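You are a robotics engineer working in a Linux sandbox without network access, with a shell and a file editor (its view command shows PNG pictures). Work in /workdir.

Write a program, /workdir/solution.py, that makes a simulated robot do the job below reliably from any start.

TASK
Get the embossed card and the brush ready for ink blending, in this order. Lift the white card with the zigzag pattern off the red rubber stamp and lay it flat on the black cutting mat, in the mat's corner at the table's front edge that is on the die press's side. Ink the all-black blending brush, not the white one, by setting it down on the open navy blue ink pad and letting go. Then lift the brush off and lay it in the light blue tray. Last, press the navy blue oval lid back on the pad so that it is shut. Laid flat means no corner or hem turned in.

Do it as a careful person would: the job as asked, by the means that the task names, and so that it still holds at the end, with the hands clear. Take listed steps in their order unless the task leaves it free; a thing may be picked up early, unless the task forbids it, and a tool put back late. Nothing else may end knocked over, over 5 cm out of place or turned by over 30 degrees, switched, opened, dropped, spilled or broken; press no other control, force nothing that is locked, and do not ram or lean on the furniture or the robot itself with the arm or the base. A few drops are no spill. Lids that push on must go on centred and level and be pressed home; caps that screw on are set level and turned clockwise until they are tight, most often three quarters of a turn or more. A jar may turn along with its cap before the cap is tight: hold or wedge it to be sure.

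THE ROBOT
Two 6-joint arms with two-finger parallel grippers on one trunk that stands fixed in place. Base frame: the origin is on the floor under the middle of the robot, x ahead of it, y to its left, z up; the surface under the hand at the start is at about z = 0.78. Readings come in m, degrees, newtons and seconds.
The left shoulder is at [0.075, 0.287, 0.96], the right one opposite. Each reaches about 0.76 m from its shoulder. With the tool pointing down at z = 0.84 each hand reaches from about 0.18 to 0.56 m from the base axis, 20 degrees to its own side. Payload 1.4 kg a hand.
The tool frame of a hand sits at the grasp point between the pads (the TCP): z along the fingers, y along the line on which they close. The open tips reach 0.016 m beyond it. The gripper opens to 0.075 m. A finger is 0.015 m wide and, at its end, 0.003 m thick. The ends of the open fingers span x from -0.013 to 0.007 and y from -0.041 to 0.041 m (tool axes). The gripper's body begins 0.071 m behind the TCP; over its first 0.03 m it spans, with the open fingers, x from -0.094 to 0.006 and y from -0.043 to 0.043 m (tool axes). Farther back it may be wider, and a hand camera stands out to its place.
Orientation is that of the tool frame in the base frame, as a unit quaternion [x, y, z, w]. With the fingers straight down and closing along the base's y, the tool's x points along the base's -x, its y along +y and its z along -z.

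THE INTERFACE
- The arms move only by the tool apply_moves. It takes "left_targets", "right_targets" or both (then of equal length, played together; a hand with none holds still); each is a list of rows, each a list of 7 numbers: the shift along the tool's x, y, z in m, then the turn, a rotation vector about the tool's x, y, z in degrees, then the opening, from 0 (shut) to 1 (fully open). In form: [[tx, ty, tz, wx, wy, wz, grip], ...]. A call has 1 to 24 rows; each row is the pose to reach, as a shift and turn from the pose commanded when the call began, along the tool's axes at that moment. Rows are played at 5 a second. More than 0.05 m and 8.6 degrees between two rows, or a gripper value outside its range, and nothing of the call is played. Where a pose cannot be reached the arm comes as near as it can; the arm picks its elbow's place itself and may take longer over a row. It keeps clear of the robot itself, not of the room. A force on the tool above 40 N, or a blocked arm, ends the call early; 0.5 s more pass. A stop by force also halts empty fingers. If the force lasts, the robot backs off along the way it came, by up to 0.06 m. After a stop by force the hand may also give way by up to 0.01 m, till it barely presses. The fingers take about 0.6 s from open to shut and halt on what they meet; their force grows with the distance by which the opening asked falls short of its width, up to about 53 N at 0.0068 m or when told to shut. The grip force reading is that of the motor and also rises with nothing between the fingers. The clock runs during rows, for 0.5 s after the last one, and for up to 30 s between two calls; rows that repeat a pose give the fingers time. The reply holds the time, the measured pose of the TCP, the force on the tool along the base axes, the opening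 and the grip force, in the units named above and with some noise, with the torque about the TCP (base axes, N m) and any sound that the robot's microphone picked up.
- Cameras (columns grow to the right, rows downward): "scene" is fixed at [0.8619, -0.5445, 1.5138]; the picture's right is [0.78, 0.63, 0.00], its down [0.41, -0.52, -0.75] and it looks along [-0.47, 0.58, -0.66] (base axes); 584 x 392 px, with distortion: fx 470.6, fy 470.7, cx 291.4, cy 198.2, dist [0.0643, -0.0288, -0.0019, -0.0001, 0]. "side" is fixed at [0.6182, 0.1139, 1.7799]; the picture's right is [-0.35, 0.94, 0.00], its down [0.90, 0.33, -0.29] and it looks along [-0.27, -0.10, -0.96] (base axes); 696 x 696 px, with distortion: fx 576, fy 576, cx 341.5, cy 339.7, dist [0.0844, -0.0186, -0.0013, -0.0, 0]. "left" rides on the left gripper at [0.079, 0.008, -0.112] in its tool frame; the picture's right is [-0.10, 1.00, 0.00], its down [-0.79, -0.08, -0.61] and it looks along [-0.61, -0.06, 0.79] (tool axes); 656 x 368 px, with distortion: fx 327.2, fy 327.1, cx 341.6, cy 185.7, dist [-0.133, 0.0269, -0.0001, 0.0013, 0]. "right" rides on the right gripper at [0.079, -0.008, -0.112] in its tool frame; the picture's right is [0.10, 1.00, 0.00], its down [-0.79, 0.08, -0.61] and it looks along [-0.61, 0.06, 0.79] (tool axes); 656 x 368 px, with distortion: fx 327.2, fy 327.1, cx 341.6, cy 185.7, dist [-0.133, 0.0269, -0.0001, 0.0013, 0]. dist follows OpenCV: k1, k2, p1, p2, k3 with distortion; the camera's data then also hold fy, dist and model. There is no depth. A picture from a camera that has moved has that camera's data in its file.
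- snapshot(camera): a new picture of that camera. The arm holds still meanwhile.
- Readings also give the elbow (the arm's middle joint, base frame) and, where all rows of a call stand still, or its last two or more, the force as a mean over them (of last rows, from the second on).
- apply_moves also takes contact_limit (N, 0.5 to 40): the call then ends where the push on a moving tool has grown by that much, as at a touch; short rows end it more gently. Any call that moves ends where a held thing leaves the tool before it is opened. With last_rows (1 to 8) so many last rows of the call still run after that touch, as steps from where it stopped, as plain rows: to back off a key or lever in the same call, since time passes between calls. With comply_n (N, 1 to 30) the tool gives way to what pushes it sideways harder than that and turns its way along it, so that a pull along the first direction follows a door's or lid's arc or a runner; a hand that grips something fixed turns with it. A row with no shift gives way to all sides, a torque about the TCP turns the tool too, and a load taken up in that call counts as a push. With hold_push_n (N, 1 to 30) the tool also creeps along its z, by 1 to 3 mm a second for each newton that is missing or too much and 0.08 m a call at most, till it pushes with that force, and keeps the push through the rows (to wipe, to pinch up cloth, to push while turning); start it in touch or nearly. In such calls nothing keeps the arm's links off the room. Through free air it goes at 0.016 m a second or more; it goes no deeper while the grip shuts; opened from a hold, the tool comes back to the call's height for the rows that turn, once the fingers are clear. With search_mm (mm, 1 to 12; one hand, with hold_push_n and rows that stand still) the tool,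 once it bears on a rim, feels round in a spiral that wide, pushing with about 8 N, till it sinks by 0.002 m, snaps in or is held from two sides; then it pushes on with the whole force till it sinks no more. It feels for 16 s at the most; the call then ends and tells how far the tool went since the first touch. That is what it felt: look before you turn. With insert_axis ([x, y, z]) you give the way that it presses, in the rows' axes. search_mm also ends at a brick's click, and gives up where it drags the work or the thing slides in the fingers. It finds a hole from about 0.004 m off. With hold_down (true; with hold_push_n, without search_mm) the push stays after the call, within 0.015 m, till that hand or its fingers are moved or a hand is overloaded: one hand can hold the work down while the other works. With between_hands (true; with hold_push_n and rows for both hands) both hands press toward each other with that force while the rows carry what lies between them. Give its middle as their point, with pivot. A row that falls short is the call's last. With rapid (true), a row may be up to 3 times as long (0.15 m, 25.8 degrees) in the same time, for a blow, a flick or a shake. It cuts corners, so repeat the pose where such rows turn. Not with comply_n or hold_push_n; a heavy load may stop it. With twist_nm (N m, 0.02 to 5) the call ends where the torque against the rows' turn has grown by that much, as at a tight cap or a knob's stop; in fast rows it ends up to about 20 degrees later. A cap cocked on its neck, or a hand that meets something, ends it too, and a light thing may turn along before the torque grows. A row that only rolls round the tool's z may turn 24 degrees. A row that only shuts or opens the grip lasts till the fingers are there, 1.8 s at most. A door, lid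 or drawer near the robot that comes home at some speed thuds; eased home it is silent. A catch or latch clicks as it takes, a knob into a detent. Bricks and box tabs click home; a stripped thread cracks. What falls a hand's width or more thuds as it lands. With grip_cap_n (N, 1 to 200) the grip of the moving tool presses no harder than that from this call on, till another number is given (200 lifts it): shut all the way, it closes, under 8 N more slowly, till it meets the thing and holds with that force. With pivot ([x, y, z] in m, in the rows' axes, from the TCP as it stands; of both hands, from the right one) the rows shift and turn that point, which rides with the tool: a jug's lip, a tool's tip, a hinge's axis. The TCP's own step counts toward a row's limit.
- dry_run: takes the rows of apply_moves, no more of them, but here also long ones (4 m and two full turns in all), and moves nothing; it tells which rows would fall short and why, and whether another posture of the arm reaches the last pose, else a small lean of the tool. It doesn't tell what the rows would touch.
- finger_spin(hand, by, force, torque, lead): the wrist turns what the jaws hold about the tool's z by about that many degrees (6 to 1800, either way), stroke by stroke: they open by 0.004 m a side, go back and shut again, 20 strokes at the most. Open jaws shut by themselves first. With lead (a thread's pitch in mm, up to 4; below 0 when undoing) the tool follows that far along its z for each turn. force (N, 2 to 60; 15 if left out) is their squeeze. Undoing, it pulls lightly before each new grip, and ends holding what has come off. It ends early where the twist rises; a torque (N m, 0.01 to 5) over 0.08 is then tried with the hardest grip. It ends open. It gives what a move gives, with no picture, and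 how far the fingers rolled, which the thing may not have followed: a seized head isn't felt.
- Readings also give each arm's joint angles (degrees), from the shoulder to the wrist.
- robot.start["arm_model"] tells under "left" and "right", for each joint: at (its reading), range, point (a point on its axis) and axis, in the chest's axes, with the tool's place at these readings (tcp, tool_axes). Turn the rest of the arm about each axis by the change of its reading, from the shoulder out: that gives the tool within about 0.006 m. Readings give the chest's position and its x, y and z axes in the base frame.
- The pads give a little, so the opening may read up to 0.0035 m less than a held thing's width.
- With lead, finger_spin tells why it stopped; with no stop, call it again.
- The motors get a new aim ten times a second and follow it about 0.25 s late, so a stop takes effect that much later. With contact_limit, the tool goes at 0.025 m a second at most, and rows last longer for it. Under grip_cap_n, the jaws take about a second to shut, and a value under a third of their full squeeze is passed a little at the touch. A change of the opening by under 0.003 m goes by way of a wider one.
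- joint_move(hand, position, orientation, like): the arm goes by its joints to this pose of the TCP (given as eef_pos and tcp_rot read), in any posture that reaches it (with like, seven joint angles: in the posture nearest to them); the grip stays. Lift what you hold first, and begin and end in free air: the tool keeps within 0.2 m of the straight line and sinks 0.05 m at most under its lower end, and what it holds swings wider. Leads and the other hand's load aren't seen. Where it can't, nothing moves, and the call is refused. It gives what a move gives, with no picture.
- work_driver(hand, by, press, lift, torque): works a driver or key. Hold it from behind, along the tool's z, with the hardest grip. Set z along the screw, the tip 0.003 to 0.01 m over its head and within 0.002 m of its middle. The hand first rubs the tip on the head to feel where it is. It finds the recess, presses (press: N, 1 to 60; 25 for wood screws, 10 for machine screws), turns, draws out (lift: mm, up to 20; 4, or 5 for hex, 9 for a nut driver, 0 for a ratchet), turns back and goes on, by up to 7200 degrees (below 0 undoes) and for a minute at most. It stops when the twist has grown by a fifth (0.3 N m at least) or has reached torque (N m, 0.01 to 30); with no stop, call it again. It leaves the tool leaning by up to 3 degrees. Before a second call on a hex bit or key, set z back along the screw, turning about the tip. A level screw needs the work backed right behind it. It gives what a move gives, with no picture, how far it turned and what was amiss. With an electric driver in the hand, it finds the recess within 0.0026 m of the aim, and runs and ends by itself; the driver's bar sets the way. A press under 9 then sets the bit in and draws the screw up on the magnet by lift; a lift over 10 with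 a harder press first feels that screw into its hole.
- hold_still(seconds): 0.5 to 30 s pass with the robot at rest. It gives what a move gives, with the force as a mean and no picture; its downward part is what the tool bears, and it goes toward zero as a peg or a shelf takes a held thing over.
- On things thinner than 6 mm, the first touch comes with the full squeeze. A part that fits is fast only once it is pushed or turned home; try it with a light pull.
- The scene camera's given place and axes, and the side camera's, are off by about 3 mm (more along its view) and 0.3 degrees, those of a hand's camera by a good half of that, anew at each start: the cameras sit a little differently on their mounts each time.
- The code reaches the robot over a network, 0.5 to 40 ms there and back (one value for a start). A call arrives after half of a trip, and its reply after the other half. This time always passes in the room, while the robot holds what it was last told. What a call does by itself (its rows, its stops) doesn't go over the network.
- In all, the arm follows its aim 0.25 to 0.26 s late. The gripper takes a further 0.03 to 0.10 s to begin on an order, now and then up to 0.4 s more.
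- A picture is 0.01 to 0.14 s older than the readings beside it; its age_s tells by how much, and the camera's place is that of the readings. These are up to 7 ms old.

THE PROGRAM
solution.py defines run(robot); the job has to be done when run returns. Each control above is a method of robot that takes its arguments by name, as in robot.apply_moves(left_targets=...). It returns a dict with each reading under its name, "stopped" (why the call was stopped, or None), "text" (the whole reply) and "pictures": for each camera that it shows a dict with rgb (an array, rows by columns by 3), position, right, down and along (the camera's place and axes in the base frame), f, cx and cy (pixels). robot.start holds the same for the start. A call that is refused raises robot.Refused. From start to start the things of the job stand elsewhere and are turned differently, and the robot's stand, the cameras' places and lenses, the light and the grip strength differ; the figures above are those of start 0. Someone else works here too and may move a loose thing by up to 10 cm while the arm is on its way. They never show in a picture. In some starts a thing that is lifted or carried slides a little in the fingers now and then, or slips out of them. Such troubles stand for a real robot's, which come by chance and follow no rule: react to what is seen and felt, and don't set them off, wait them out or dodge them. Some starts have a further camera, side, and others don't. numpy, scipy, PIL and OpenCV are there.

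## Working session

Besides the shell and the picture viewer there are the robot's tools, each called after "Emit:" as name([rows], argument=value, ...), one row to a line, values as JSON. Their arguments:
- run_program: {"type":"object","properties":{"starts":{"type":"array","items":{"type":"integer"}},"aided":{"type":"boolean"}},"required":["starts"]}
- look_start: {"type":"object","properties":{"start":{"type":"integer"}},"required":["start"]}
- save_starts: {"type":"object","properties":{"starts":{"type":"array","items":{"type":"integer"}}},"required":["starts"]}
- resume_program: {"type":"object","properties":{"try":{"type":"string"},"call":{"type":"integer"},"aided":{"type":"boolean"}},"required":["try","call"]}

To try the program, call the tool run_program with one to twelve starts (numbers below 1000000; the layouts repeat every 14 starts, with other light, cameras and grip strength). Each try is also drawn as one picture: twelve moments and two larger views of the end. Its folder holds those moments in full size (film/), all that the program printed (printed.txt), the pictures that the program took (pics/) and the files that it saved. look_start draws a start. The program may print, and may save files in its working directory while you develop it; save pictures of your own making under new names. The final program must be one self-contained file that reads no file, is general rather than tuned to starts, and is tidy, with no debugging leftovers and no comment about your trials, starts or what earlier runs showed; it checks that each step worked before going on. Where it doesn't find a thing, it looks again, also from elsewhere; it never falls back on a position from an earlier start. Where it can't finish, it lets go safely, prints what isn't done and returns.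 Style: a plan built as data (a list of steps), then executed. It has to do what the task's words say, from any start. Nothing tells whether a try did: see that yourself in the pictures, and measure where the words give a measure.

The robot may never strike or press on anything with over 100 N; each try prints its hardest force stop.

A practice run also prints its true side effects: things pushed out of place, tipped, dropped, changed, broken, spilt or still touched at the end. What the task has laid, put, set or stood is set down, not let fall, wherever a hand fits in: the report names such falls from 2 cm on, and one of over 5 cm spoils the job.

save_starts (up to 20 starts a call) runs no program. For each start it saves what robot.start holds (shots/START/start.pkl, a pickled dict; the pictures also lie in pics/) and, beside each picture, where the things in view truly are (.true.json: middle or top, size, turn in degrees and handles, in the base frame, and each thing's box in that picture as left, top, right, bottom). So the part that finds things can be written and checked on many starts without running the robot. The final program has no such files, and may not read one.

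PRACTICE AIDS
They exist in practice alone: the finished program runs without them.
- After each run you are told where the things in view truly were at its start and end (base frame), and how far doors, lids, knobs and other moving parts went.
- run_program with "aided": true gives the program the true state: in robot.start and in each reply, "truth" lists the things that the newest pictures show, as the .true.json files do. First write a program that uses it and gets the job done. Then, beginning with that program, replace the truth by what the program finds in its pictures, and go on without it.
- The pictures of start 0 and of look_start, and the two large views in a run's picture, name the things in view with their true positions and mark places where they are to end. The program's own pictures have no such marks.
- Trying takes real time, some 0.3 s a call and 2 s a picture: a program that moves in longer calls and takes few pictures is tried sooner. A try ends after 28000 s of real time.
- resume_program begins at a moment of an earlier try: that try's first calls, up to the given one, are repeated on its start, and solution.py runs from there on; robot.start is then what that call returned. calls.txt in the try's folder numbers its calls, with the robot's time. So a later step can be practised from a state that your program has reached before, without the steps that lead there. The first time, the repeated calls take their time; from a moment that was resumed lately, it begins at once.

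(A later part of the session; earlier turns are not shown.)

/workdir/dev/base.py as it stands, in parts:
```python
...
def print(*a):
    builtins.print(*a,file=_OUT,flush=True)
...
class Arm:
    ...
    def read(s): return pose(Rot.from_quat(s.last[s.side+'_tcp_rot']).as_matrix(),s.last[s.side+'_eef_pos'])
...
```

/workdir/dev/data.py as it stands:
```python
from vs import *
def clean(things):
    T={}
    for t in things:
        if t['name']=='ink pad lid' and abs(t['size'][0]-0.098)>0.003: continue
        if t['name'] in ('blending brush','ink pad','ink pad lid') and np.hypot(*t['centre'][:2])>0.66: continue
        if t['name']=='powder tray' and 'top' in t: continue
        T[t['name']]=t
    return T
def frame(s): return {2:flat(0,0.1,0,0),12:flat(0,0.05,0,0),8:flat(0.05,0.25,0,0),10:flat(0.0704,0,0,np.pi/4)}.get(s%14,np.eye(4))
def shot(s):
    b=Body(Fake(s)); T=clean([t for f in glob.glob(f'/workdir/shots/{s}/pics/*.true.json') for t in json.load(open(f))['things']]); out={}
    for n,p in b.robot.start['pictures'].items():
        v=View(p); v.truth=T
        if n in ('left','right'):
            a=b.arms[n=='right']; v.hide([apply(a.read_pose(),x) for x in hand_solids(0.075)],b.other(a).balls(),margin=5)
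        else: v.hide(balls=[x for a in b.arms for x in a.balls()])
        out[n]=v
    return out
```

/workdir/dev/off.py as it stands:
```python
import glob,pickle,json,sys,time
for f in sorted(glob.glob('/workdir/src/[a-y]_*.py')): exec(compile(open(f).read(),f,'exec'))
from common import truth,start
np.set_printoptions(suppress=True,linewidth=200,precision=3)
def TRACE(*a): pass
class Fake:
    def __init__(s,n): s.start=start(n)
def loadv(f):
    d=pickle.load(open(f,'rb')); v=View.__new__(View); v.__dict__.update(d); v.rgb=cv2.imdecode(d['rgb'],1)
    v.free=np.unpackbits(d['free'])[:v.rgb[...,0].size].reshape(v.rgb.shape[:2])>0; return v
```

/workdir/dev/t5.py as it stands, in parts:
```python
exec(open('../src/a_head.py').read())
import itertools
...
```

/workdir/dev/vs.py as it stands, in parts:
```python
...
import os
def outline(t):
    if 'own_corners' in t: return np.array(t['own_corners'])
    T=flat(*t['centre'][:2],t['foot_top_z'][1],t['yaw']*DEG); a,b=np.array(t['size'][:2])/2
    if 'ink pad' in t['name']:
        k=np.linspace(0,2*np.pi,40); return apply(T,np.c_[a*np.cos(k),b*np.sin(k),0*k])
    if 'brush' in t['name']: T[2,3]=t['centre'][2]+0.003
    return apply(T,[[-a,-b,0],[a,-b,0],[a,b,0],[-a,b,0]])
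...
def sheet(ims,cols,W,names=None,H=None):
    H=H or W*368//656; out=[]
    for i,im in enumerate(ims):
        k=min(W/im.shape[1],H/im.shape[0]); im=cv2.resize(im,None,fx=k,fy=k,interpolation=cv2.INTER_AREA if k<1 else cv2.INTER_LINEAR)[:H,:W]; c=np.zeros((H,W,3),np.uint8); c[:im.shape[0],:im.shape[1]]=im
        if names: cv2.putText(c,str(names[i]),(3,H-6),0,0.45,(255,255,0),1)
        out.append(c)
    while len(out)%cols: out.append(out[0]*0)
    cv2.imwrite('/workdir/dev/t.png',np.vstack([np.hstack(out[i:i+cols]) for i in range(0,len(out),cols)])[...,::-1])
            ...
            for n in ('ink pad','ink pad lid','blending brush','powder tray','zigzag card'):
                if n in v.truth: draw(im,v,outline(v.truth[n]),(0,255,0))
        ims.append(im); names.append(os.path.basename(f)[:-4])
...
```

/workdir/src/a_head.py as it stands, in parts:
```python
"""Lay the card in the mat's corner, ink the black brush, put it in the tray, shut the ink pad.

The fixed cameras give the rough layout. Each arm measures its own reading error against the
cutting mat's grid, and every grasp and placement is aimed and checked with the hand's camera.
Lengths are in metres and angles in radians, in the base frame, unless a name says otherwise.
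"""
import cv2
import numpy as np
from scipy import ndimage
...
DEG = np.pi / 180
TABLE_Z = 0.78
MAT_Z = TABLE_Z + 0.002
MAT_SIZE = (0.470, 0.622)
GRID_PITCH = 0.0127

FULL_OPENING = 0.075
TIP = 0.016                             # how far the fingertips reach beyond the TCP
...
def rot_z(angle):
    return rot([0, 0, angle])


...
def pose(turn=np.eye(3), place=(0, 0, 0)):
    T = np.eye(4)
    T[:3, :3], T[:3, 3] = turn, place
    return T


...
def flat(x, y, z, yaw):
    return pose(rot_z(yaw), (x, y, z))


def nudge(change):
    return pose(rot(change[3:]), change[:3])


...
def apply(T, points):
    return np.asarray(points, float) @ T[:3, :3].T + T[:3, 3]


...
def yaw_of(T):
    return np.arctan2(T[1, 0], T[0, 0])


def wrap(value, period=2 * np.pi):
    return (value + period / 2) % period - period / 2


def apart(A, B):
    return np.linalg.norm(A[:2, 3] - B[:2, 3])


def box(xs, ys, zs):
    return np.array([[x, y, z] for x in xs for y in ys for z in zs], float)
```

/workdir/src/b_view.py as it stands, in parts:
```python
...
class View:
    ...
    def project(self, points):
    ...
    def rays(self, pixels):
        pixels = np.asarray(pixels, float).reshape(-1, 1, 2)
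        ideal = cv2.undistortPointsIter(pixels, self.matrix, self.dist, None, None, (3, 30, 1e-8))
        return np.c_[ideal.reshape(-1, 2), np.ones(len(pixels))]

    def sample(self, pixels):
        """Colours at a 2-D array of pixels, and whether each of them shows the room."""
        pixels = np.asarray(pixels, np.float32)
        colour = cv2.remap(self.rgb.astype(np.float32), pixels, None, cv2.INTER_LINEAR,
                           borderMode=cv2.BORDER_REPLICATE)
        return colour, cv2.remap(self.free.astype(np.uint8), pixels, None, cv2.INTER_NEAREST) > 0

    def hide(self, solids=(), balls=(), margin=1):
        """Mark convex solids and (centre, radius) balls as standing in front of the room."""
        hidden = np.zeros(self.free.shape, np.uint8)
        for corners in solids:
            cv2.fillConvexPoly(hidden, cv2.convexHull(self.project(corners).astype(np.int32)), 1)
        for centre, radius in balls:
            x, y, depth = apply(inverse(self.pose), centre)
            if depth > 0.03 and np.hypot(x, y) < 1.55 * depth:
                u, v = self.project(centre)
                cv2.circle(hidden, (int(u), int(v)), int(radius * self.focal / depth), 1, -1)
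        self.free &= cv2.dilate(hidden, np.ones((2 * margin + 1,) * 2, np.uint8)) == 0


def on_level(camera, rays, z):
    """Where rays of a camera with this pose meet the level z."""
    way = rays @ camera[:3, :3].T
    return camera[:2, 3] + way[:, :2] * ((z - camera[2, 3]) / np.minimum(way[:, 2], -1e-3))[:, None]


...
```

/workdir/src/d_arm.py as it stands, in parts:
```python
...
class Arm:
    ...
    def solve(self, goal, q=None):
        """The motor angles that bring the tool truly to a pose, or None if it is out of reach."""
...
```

View /workdir/dev/t.png

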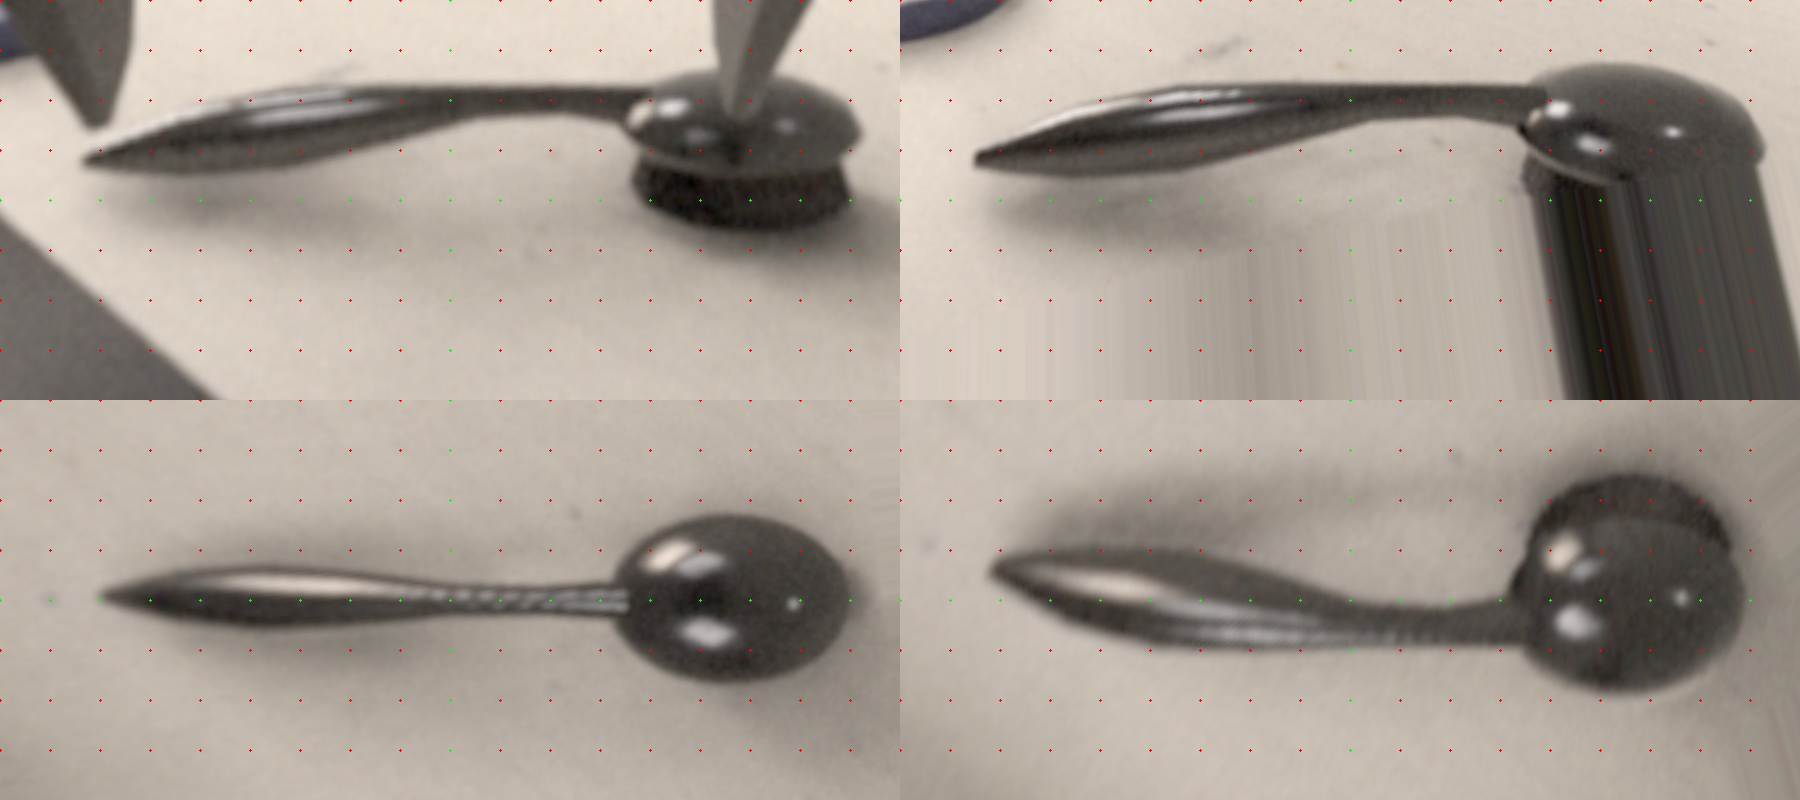

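```bash
cd /workdir; python - <<'EOF'
s=open('src/b_view.py').read()
a=s.index('    def sample('); b=s.index('    def hide(')
s=s[:a]+'''    def sample(self, image, pixels):
        """An image's values at a 2-D array of pixels, and whether each of them shows the room."""
        pixels = np.asarray(pixels, np.float32)
        values = cv2.remap(image.astype(np.float32), pixels, None, cv2.INTER_LINEAR,
                           borderMode=cv2.BORDER_REPLICATE)
        return values, cv2.remap(self.free.astype(np.uint8), pixels, None, cv2.INTER_NEAREST) > 0

    @cached_property
    def balanced(self):
        """The colours as shares of the table's white, which takes out exposure and cast."""
        rows, columns = (6 * index for index in np.nonzero(self.free[::6, ::6]))
        white = np.percentile(self.rgb, 90, axis=(0, 1))
        if len(rows):
            spots = on_level(self.pose, self.rays(np.c_[columns, rows]), TABLE_Z)
            table = self.rgb[rows, columns][(spots[:, 0] > STAND_FRONT) & (np.hypot(*spots.T) < 0.95)]
            if len(table) > 50:
                light = table.mean(1)
                white = np.median(table[light >= 0.7 * np.percentile(light, 97)], axis=0)
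        return cv2.GaussianBlur((self.rgb / np.maximum(white, 1)).astype(np.float32), (0, 0), 0.7)

    @cached_property
    def hsv(self):
        return cv2.split(cv2.cvtColor(self.balanced, cv2.COLOR_RGB2HSV))

'''+s[b:]
open('src/b_view.py','w').write(s)
s=open('src/a_head.py').read()
s=s.replace('import cv2\n','from dataclasses import dataclass\nfrom functools import cached_property\nfrom itertools import product\nfrom typing import Callable\n\nimport cv2\n',1)
s=s.replace('GRID_PITCH = 0.0127\n','GRID_PITCH = 0.0127\nSTAND_FRONT, STAND_TOP = 0.15, 0.885      # the slab that the robot\'s arms stand on\n')
open('src/a_head.py','w').write(s)
EOF
cat > src/c_things.py <<'EOF'
# ---------------------------------------------------------------------------- the things

def ramp(value, zero, one):
    return np.clip((value - zero) / (one - zero), 0, 1)


def tinted(hue, pale, rich, brightest=9.0):
    """A colour test: how well hue, saturation and value fit, from 0 to 1."""
    return lambda h, s, v: (ramp(np.abs(wrap(h - hue, 360)), 20, 11) * ramp(s, pale, rich)
                            * ramp(v * s, 0.04, 0.08) * ramp(v, brightest + 0.15, brightest))


def darker(than):
    return lambda h, s, v: ramp(v, than + 0.12, than - 0.08) * ramp(v * s, 0.13, 0.08)


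def white(h, s, v):
    return ramp(v, 0.5, 0.7) * ramp(s, 0.25, 0.15)


def oval(length, width, z, x=0.0, count=72):
    angle = np.linspace(0, 2 * np.pi, count, endpoint=False)
    return np.c_[x + length / 2 * np.cos(angle), width / 2 * np.sin(angle), np.full(count, z)]


def slab(length, width, height, corner):
    rim = oval(2 * corner, 2 * corner, 0, count=16)
    inner = np.array([length, width]) / 2 - corner
    return np.vstack([rim + c for c in box((-inner[0], inner[0]), (-inner[1], inner[1]), (0, height))])


def brush_solids():
    spine = [(-0.076, 0.007, 0.002, 0.003), (-0.065, 0.009, 0.008, 0.009), (-0.055, 0.011, 0.011, 0.0135),
             (-0.040, 0.013, 0.0125, 0.016), (-0.025, 0.016, 0.011, 0.0135), (-0.010, 0.018, 0.0075, 0.009),
             (0.000, 0.019, 0.006, 0.0065), (0.018, 0.020, 0.006, 0.006), (0.036, 0.019, 0.0075, 0.0075)]
    ribs = [oval(width, height, x, count=16)[:, [2, 0, 1]] + [0, 0, z] for x, z, width, height in spine]
    head = [oval(0.047 * size, 0.034 * size, z, BRUSH_HEAD, 36)
            for z, size in ((0, 0.92), (0.015, 1), (0.019, 0.88), (0.022, 0.6), (0.024, 0.2))]
    return [np.vstack(head)] + [np.vstack(pair) for pair in zip(ribs, ribs[1:])]


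@dataclass(eq=False)
class Thing:
    """How a thing looks. Its frame lies in the middle of its foot, with x along its length."""
    name: str
    solids: list            # convex clouds of points
    colour: Callable
    contrast: tuple         # weights of red, green and blue whose sum drops at its outline
    band: float             # how far inside and outside its outline the colour is compared
    foot: float = TABLE_Z
    period: float = np.pi   # it looks the same after this turn
    is_line: bool = False


CARD_SIZE = np.array([0.140, 0.108])
STAMP_SIZE, STAMP_Z = 0.152, MAT_Z + 0.006
BRUSH_HEAD, BRUSH_HEEL = 0.0535, 0.033      # the middle and the rear end of the bristles
FELT_SIZE, FELT_HEIGHT = np.array([0.085, 0.054]), 0.014
LID_WIDTH, LID_HEIGHT = 0.068, 0.012
TRAY_INSIDE, TRAY_FLOOR = np.array([0.170, 0.125]), 0.003

LIGHT, DARK, BLUE, RED = (0.33,) * 3, (-0.5, -0.5, 0), (-1, 0, 1), (1, -0.5, -0.5)
NAVY, GREEN = tinted(230, 0.1, 0.25), tinted(160, 0.12, 0.2)
MAT = Thing("cutting mat", [slab(*MAT_SIZE, 0.002, 0.012)], darker(0.5), DARK, 0.02)
STAMP = Thing("rubber stamp", [slab(STAMP_SIZE, STAMP_SIZE, 0.006, 0.002)], tinted(12, 0.15, 0.3, 0.62),
              RED, 0.012, MAT_Z, np.pi / 2)
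CARD = Thing("card", [slab(*CARD_SIZE, 0.001, 0.0005)], white, LIGHT, 0.009, STAMP_Z)
BRUSH = Thing("black brush", brush_solids(), darker(0.42), (-0.33,) * 3, 0.006, period=2 * np.pi)
PAD = Thing("ink pad", [np.vstack([oval(*FELT_SIZE, z) for z in (0.0115, FELT_HEIGHT)])], NAVY, DARK, 0.006)
LID = Thing("lid", [np.vstack([oval(0.097, 0.067, z) for z in (0, LID_HEIGHT)])], NAVY, DARK, 0.007)
LID_RING = Thing("lid's white ring", [oval(0.091, 0.0595, LID_HEIGHT)], NAVY, LIGHT, 0, is_line=True)
TRAY = Thing("tray", [slab(0.180, 0.135, 0.022, 0.012)], tinted(199, 0.08, 0.18), BLUE, 0.012)

# How far a fit may take a pose, along and about the thing's own axes.
ON_LEVEL = np.array([0.02, 0.02, 1e-5, 1e-5, 1e-5, 0.3])
IN_SPACE = np.array([0.02, 0.02, 0.004, 0.02, 0.06, 0.3])


def search(views, thing, foot, centre=(0.55, 0.0), reach=(0.42, 0.75), avoid=None):
    """The level pose at which the thing's outline best matches its colour, and a score up to 1."""
    step = thing.band / 3
    points = np.vstack(thing.solids)
    half = int(np.hypot(*points[:, :2].T).max() / step) + 6
    xs, ys = (c + step * np.arange(-int(r / step) - half, int(r / step) + half + 1)
              for c, r in zip(centre, np.broadcast_to(reach, 2)))
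    spots = np.stack(np.meshgrid(xs, ys, foot + points[:, 2].mean()), -1)[:, :, 0]
    liked = seen = np.zeros(spots.shape[:2], np.float32)
    for view in views:
        like, free = view.sample(thing.colour(*view.hsv), view.project(spots))
        way = view.pose[:3, 3] - spots
        weight = free * (spots[..., 0] > STAND_FRONT) * ramp(way[..., 2] / np.linalg.norm(way, axis=2), 0.2, 0.4)
        liked, seen = liked + weight * like, seen + weight
    liked, seen = ((image / np.maximum(seen, 1)).astype(np.float32) for image in (liked, seen))
    allowed = np.zeros(seen.shape, bool)
    allowed[half:-half, half:-half] = True
    if avoid is not None:
        allowed &= np.linalg.norm(spots[..., :2] - avoid[:2, 3], axis=2) > 0.04
    best = (None, 0)
    for yaw in np.linspace(0, thing.period, int(thing.period * half / 3), endpoint=False):
        shape = np.zeros((2 * half + 1,) * 2, np.uint8)
        for solid in thing.solids:
            corners = np.round(16 * ((solid @ rot_z(yaw).T)[:, :2] / step + half)).astype(np.int32)
            cv2.fillConvexPoly(shape, cv2.convexHull(corners), 1, shift=4)
        disc = cv2.getStructuringElement(cv2.MORPH_ELLIPSE, (7, 7))
        score = -1
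        for band, wanted in ((shape - cv2.erode(shape, disc), liked), (cv2.dilate(shape, disc) - shape, seen - liked)):
            band = band.astype(np.float32) / band.sum()
            score = score + (cv2.filter2D(wanted, -1, band) + 0.02) / (cv2.filter2D(seen, -1, band) + 0.08)
        row, column = np.unravel_index((score * allowed).argmax(), seen.shape)
        if allowed[row, column] and score[row, column] > best[1]:
            best = flat(xs[column], ys[row], foot, yaw), float(score[row, column])
    return best


def outline(view, thing, T):
    """Points of the thing, in its own frame, on its outline in a view, and the outward normals."""
    hulls = []
    for solid in thing.solids:
        pixels = view.project(apply(T, solid)).astype(np.float32)
        order = cv2.convexHull(pixels, returnPoints=False)[:, 0]
        order = np.r_[order, order[0]]
        hulls.append((solid[order], pixels[order]))
    points, normals = [], []
    for corners, pixels in hulls:
        run = np.diff(pixels, axis=0)
        lengths = np.linalg.norm(run, axis=1) + 1e-6
        ends = np.r_[0, np.cumsum(lengths)]
        for along in np.arange(1.5, ends[-1], max(3, ends[-1] / 300)):
            i = np.searchsorted(ends, along) - 1
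            part, normal = (along - ends[i]) / lengths[i], np.array([run[i, 1], -run[i, 0]]) / lengths[i]
            outside = tuple((pixels[i] + part * run[i] + normal).tolist())
            if all(cv2.pointPolygonTest(other, outside, False) < 0 for _, other in hulls):
                points.append(corners[i] + part * (corners[i + 1] - corners[i]))
                normals.append(normal)
    return np.reshape(points, (-1, 3)), np.reshape(normals, (-1, 2))


def edges(view, thing, T, reach):
    """Look across the expected outline for the real one, up to so many pixels away.

    Gives the matched points, their normals, the pixels found, and the counts of the outline's
    points that are in sight and in all.
    """
    points, normals = outline(view, thing, T)
    if not len(points):
        return points, normals, normals, 0, 1
    steps = np.arange(-reach - 3, reach + 3.1, 0.5)
    lines = view.project(apply(T, points))[:, None] + normals[:, None] * steps[:, None]
    like, free = view.sample(thing.colour(*view.hsv), lines)
    level = view.sample(view.balanced @ np.float32(thing.contrast), lines)[0]
    strength = -ndimage.gaussian_filter1d(level, 1.8, axis=1, order=1 + thing.is_line)
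    inner, outer = like[:, :-12], like[:, 12:]
    fitting = (inner * outer if thing.is_line else inner - outer) * free[:, :-12] * free[:, 12:]
    response = np.maximum(strength[:, 6:-6], 0) * ramp(fitting, 0.15, 0.5)
    rows, best = np.arange(len(points)), response.argmax(1)
    before, peak, after = (strength[rows, best + 6 + i] for i in (-1, 0, 1))
    fine = np.clip((after - before) / np.maximum(4 * peak - 2 * before - 2 * after, 1e-9), -1, 1)
    found = lines[rows, best + 6] + 0.5 * fine[:, None] * normals
    in_sight = free[:, len(steps) // 2 + np.array([-6, 6])].all(1)
    good = in_sight & (response[rows, best] > 0.003)
    return points[good], normals[good], found[good], in_sight.sum(), len(points)


def fit(views, thing, T, freedom=ON_LEVEL, reaches=(14, 8, 4)):
    """Draw a pose onto the outline seen. Gives it, the matched share of the outline in sight,
    and the share of the outline that is in sight."""
    change = np.zeros(6)
    for reach in reaches:
        matches = [edges(view, thing, T @ nudge(change), reach) for view in views]

        def misses(x):
            return np.concatenate([((view.project(apply(T @ nudge(x), points)) - found) * normals).sum(1)
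                                   for view, (points, normals, found, _, _) in zip(views, matches)])

        for scale in np.geomspace(reach / 2, 0.8, 6):
            miss = misses(change)
            slope = np.stack([(misses(change + e) - miss) / 1e-5 for e in np.eye(6) * 1e-5], 1)
            weighted = slope * (0.3 / (1 + (miss / scale) ** 2))[:, None]
            change = change - np.linalg.solve(weighted.T @ slope + np.diag(freedom ** -2),
                                              weighted.T @ miss + change * freedom ** -2)
    in_sight = sum(m[3] for m in matches)
    matched = (np.abs(misses(change)) < 2).sum()
    return T @ nudge(change), matched / (in_sight + 5), max(m[3] / m[4] for m in matches)


EOF
cat > dev/t9.py <<'EOF'
from data import *
def true_pose(T,th,F=np.eye(4)):
    if th is MAT: return F@flat(0.706,-0.102,0.78,0)
    if th is STAMP: return F@flat(0.727,0.122,0.782,7*DEG)
    if th is CARD:
        if 'zigzag card' not in T: return None
        c=np.array(T['zigzag card']['own_corners']); e=c[3]-c[0]+c[2]-c[1]; return flat(*c.mean(0)-[0,0,0.001],np.arctan2(e[1],e[0]))
    t=T.get({BRUSH:'blending brush',PAD:'ink pad',LID:'ink pad lid',LID_RING:'ink pad lid',TRAY:'powder tray'}[th])
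    return None if t is None else flat(*t['centre'][:2],t['centre'][2]-t['size'][2]/2,t['yaw']*DEG)
def err(A,B,th): return f"{apart(A,B)*1000:4.0f}/{wrap(yaw_of(A)-yaw_of(B),th.period)/DEG:4.0f}" if A is not None and B is not None else '   -     '
if __name__=='__main__':
  for s in range(20):
    V=shot(s)
    for cams in (['scene'],):
        vs=[V[c] for c in cams]; line=f'{s:2d} {len(cams)} '; t0=time.time()
        for th in (MAT,STAMP,CARD,BRUSH,PAD,LID,TRAY):
            T,sc=search(vs,th,th.foot); G=true_pose(vs[0].truth,th,frame(s))
            T2,m,vis=fit(vs,th,T,reaches=(5,3))
            line+=f'| {sc:.2f} {err(T2,G,th)} {m:.1f} {vis:.1f}'
        print(line,round(time.time()-t0,1))
EOF
cd dev; python t9.py
```

```text
 0 1 | 0.64    3/  -1 0.8 0.5| 0.46    2/  -1 0.6 1.0| 0.62    2/  -0 0.8 1.0| 0.43  524/-168 0.6 0.7| 0.51    4/   2 0.9 1.0| 0.66    6/  -2 0.9 1.0| 0.63   12/   0 1.0 1.0 11.4
 1 1 | 0.56    6/   0 0.8 0.4| 0.45    6/  -0 0.6 1.0| 0.63    5/   0 0.8 1.0| 0.58   10/   0 0.9 1.0| 0.61    6/   1 0.9 1.0| 0.57    6/   1 0.8 1.0| 0.71   13/   0 0.7 1.0 11.9
 2 1 | 0.64   10/  -0 0.9 0.5| 0.47   11/  -1 0.6 1.0| 0.61   11/   0 0.8 1.0| 0.62    9/  -0 0.9 1.0| 0.61   10/  -0 0.9 1.0| 0.48   10/  -2 0.7 1.0| 0.75    5/  -0 0.9 1.0 11.9
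 3 1 | 0.57    3/   0 0.9 0.6| 0.44    1/  -0 0.6 1.0| 0.57    1/   0 0.8 0.9| 0.44    2/   2 0.9 1.0| 0.58    3/   1 0.8 1.0| 0.65    4/  -0 0.9 1.0| 0.71    5/   1 0.9 1.0 11.7
 4 1 | 0.46    7/   0 0.7 0.6| 0.29    6/  -0 0.5 0.8| 0.36  184/  52 0.5 0.4| 0.54    7/   0 0.9 1.0| 0.64    7/   1 0.8 1.0| 0.57    7/  -0 0.8 1.0| 0.58   12/   0 0.6 1.0 11.7
 5 1 | 0.53    5/   0 0.9 0.5| 0.45    4/  -0 0.6 1.0| 0.60    4/   0 0.8 0.9| 0.55    3/   0 0.9 1.0| 0.62    6/  -1 0.9 1.0| 0.33  133/ -48 0.4 1.0| 0.69    5/  -0 0.7 1.0 11.7
 6 1 | 0.46   10/  -0 0.6 0.5| 0.32    7/  -1 0.5 0.7| 0.47  206/ -38 0.6 0.3| 0.62   14/   0 0.9 1.0| 0.69   14/  -1 0.8 1.0| 0.48   16/   2 0.9 1.0| 0.40   27/   0 0.8 1.0 11.7
 7 1 | 0.58    3/  -0 0.9 0.5| 0.45    3/  -1 0.6 1.0| 0.58    3/  -0 0.8 0.9| 0.58    5/  -0 0.9 1.0| 0.65    3/  -1 0.8 1.0| 0.60    3/  -1 0.8 0.9| 0.76    5/   0 0.9 1.0 12.1
 8 1 | 0.52    5/  -0 0.8 0.5| 0.45    5/  -0 0.6 1.0| 0.60    5/   0 0.8 0.9| 0.48  286/  88 0.2 0.5| 0.63    5/  -0 0.9 1.0| 0.42    5/  -1 0.9 1.0| 0.73    5/   0 0.9 1.0 12.0
 9 1 | 0.57    6/   0 0.9 0.7| 0.43    3/  -0 0.6 0.9| 0.61    4/   0 0.8 1.0| 0.62    5/   0 0.9 1.0| 0.59    7/   0 0.8 1.0| 0.67    7/  -0 0.8 1.0| 0.68   19/   1 0.7 1.0 12.0
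10 1 | 0.62    2/  -0 0.9 0.8| 0.43    2/  -2 0.6 1.0| 0.63    2/  -0 0.8 1.0| 0.43    6/  -1 0.9 1.0| 0.53    4/   2 0.8 1.0| 0.63    5/  -1 0.9 1.0| 0.64    9/  -1 1.0 1.0 12.1
11 1 | 0.59    4/  -0 1.0 0.7| 0.35    4/  -0 0.5 0.7| 0.59    4/   0 0.8 0.9| 0.54    5/   1 0.9 1.0| 0.55    4/  -0 0.8 1.0| 0.69    5/   0 0.9 1.0| 0.73   11/   2 0.7 1.0 11.5
12 1 | 0.63    9/  -0 0.9 0.9| 0.38    8/  -1 0.5 1.0| 0.60   10/  -0 0.8 1.0| 0.40  473/ 112 0.3 1.0| 0.44    8/   2 0.8 1.0| 0.60    8/   1 0.9 1.0| 0.65   10/   0 1.0 1.0 11.5
13 1 | 0.48    5/  -0 0.9 0.5| 0.32    3/  -1 0.4 1.0| 0.40    4/   0 0.6 0.9| 0.42    3/   0 0.8 1.0| 0.52    5/  -2 0.8 1.0| 0.65    4/  -0 0.9 1.0| 0.72    6/   0 0.7 1.0 12.0
14 1 | 0.61    3/   0 0.9 0.6| 0.45    2/  -1 0.6 1.0| 0.63    3/  -0 0.8 1.0| 0.43    3/   1 0.9 1.0| 0.61    3/   2 0.9 1.0| 0.68    3/  -1 0.9 1.0| 0.71    6/   1 1.0 1.0 12.1
15 1 | 0.54    3/  -0 0.8 0.6| 0.32    4/  -1 0.5 0.7| 0.53    4/  -0 0.7 0.8| 0.48  436/  41 0.7 0.5| 0.63    3/  -2 0.9 1.0| 0.66    3/   1 0.9 1.0| 0.58   14/   1 0.6 0.8 12.3
16 1 | 0.46    8/  -0 0.6 0.7| 0.32    6/  -0 0.5 0.8| 0.39  743/  43 0.5 0.7| 0.49  505/  29 0.9 0.6| 0.60   10/   0 0.8 1.0| 0.65   12/  -0 0.8 1.0| 0.67   24/   1 0.9 1.0 12.4
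17 1 | 0.44  111/ -90 0.7 0.6| 0.39    7/  -0 0.6 1.0| 0.49  253/ -42 0.8 0.5| 0.47    5/   1 0.9 1.0| 0.46    7/   1 0.8 1.0| 0.63    7/   0 0.8 1.0| 0.57   29/   1 0.7 0.8 12.7
18 1 | 0.54    6/   0 0.9 0.5| 0.45    7/  -0 0.6 1.0| 0.59    7/   0 0.8 1.0| 0.60    9/   0 0.9 1.0| 0.55    6/  -1 0.8 1.0| 0.48    6/  -0 0.8 0.9| 0.76   10/   0 0.9 1.0 12.8
19 1 | 0.40    4/  -0 0.7 0.5| 0.32    6/  -1 0.4 0.6| 0.50    5/  -0 0.8 0.9| 0.36  495/ -60 0.4 0.8| 0.54    2/  -0 0.8 1.0| 0.66    2/   1 0.9 1.0| 0.51   10/  -1 0.8 1.0 12.8
```

```bash
cd /workdir/dev; cat > t10.py <<'EOF'
from t9 import *
def show(im,v,th,T,col):
    p,n=outline(v,th,T)
    for u in v.project(apply(T,p)): cv2.circle(im,(int(round(u[0])),int(round(u[1]))),0,col,-1)
if __name__=='__main__':
  ims=[];S=[0,4,5,6,8,12,15,16,17]
  for s in S:
    v=shot(s)['scene']; im=v.rgb.copy(); im[~v.free]=im[~v.free]*0.6+(60,0,60)
    for th in {0:[BRUSH],4:[CARD],5:[LID],6:[CARD],8:[BRUSH],12:[BRUSH],15:[BRUSH],16:[BRUSH],17:[MAT,CARD]}[s]:
        T,sc=search([v],th,th.foot); show(im,v,th,T,(255,0,0))
    ims.append(im)
  sheet(ims,3,600,S,H=400)
EOF
python t10.py
```

```text
Traceback (most recent call last):
  File "/workdir/dev/t10.py", line 10, in <module>
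    T,sc=search([v],th,th.foot); show(im,v,th,T,(255,0,0))
                                 ~~~~^^^^^^^^^^^^^^^^^^^^^
  File "/workdir/dev/t10.py", line 3, in show
    p,n=outline(v,th,T)
        ~~~~~~~^^^^^^^^
TypeError: outline() takes 1 positional argument but 3 were given
```

View /workdir/dev/t.png

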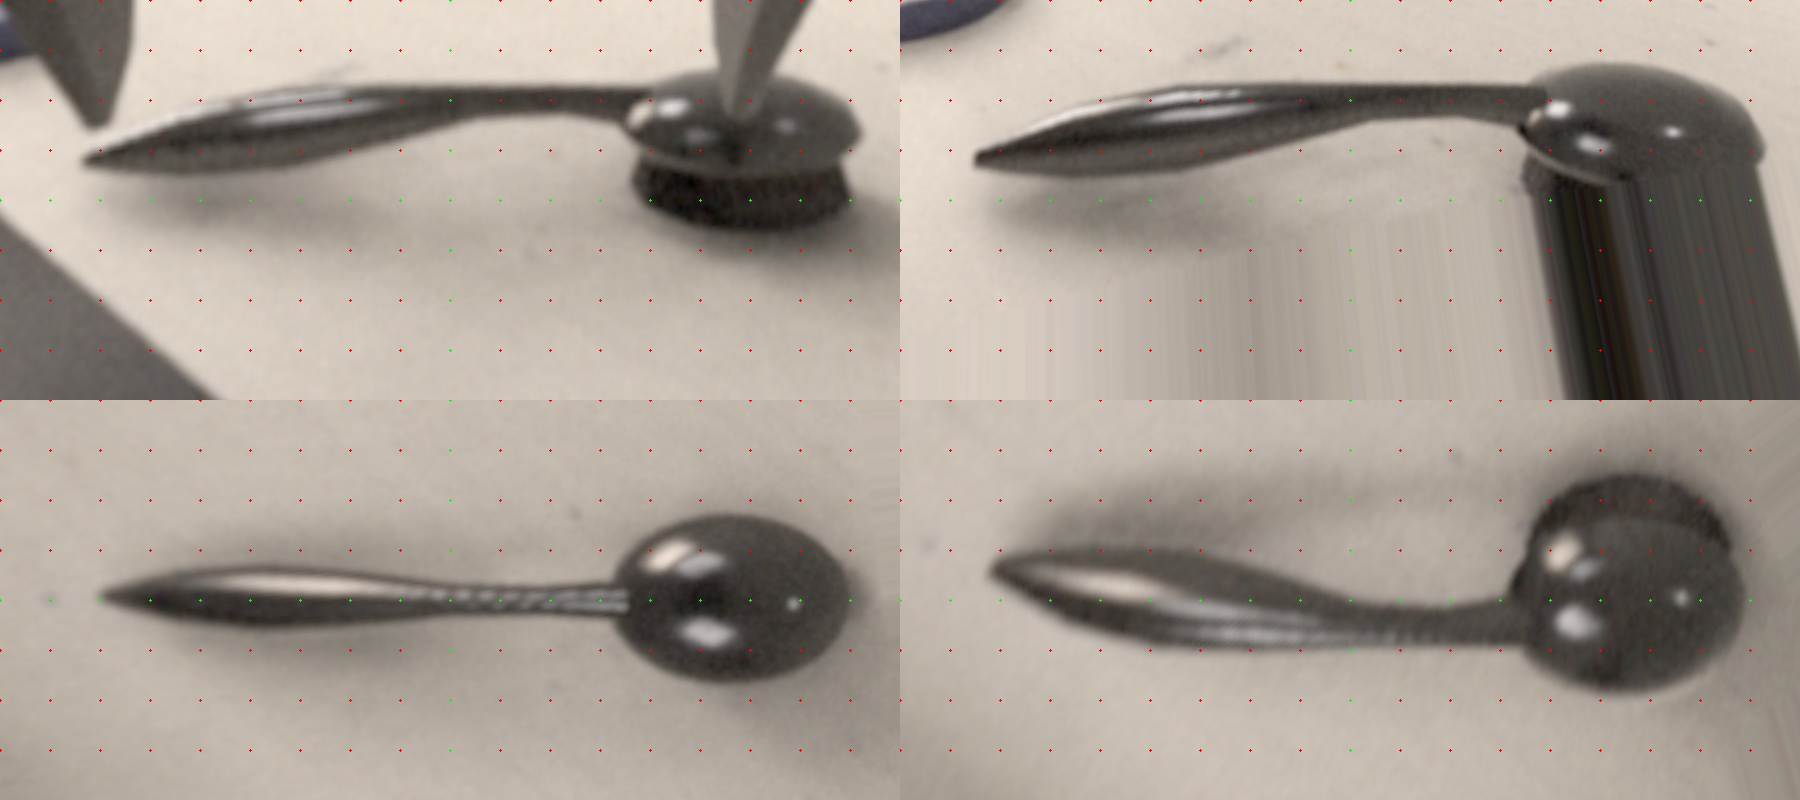

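```bash
cd /workdir/dev; sed -i 's/def outline(t)/def toutline(t)/; s/draw(im,v,outline(/draw(im,v,toutline(/' vs.py; python t10.py
```

```text
(no output)
```

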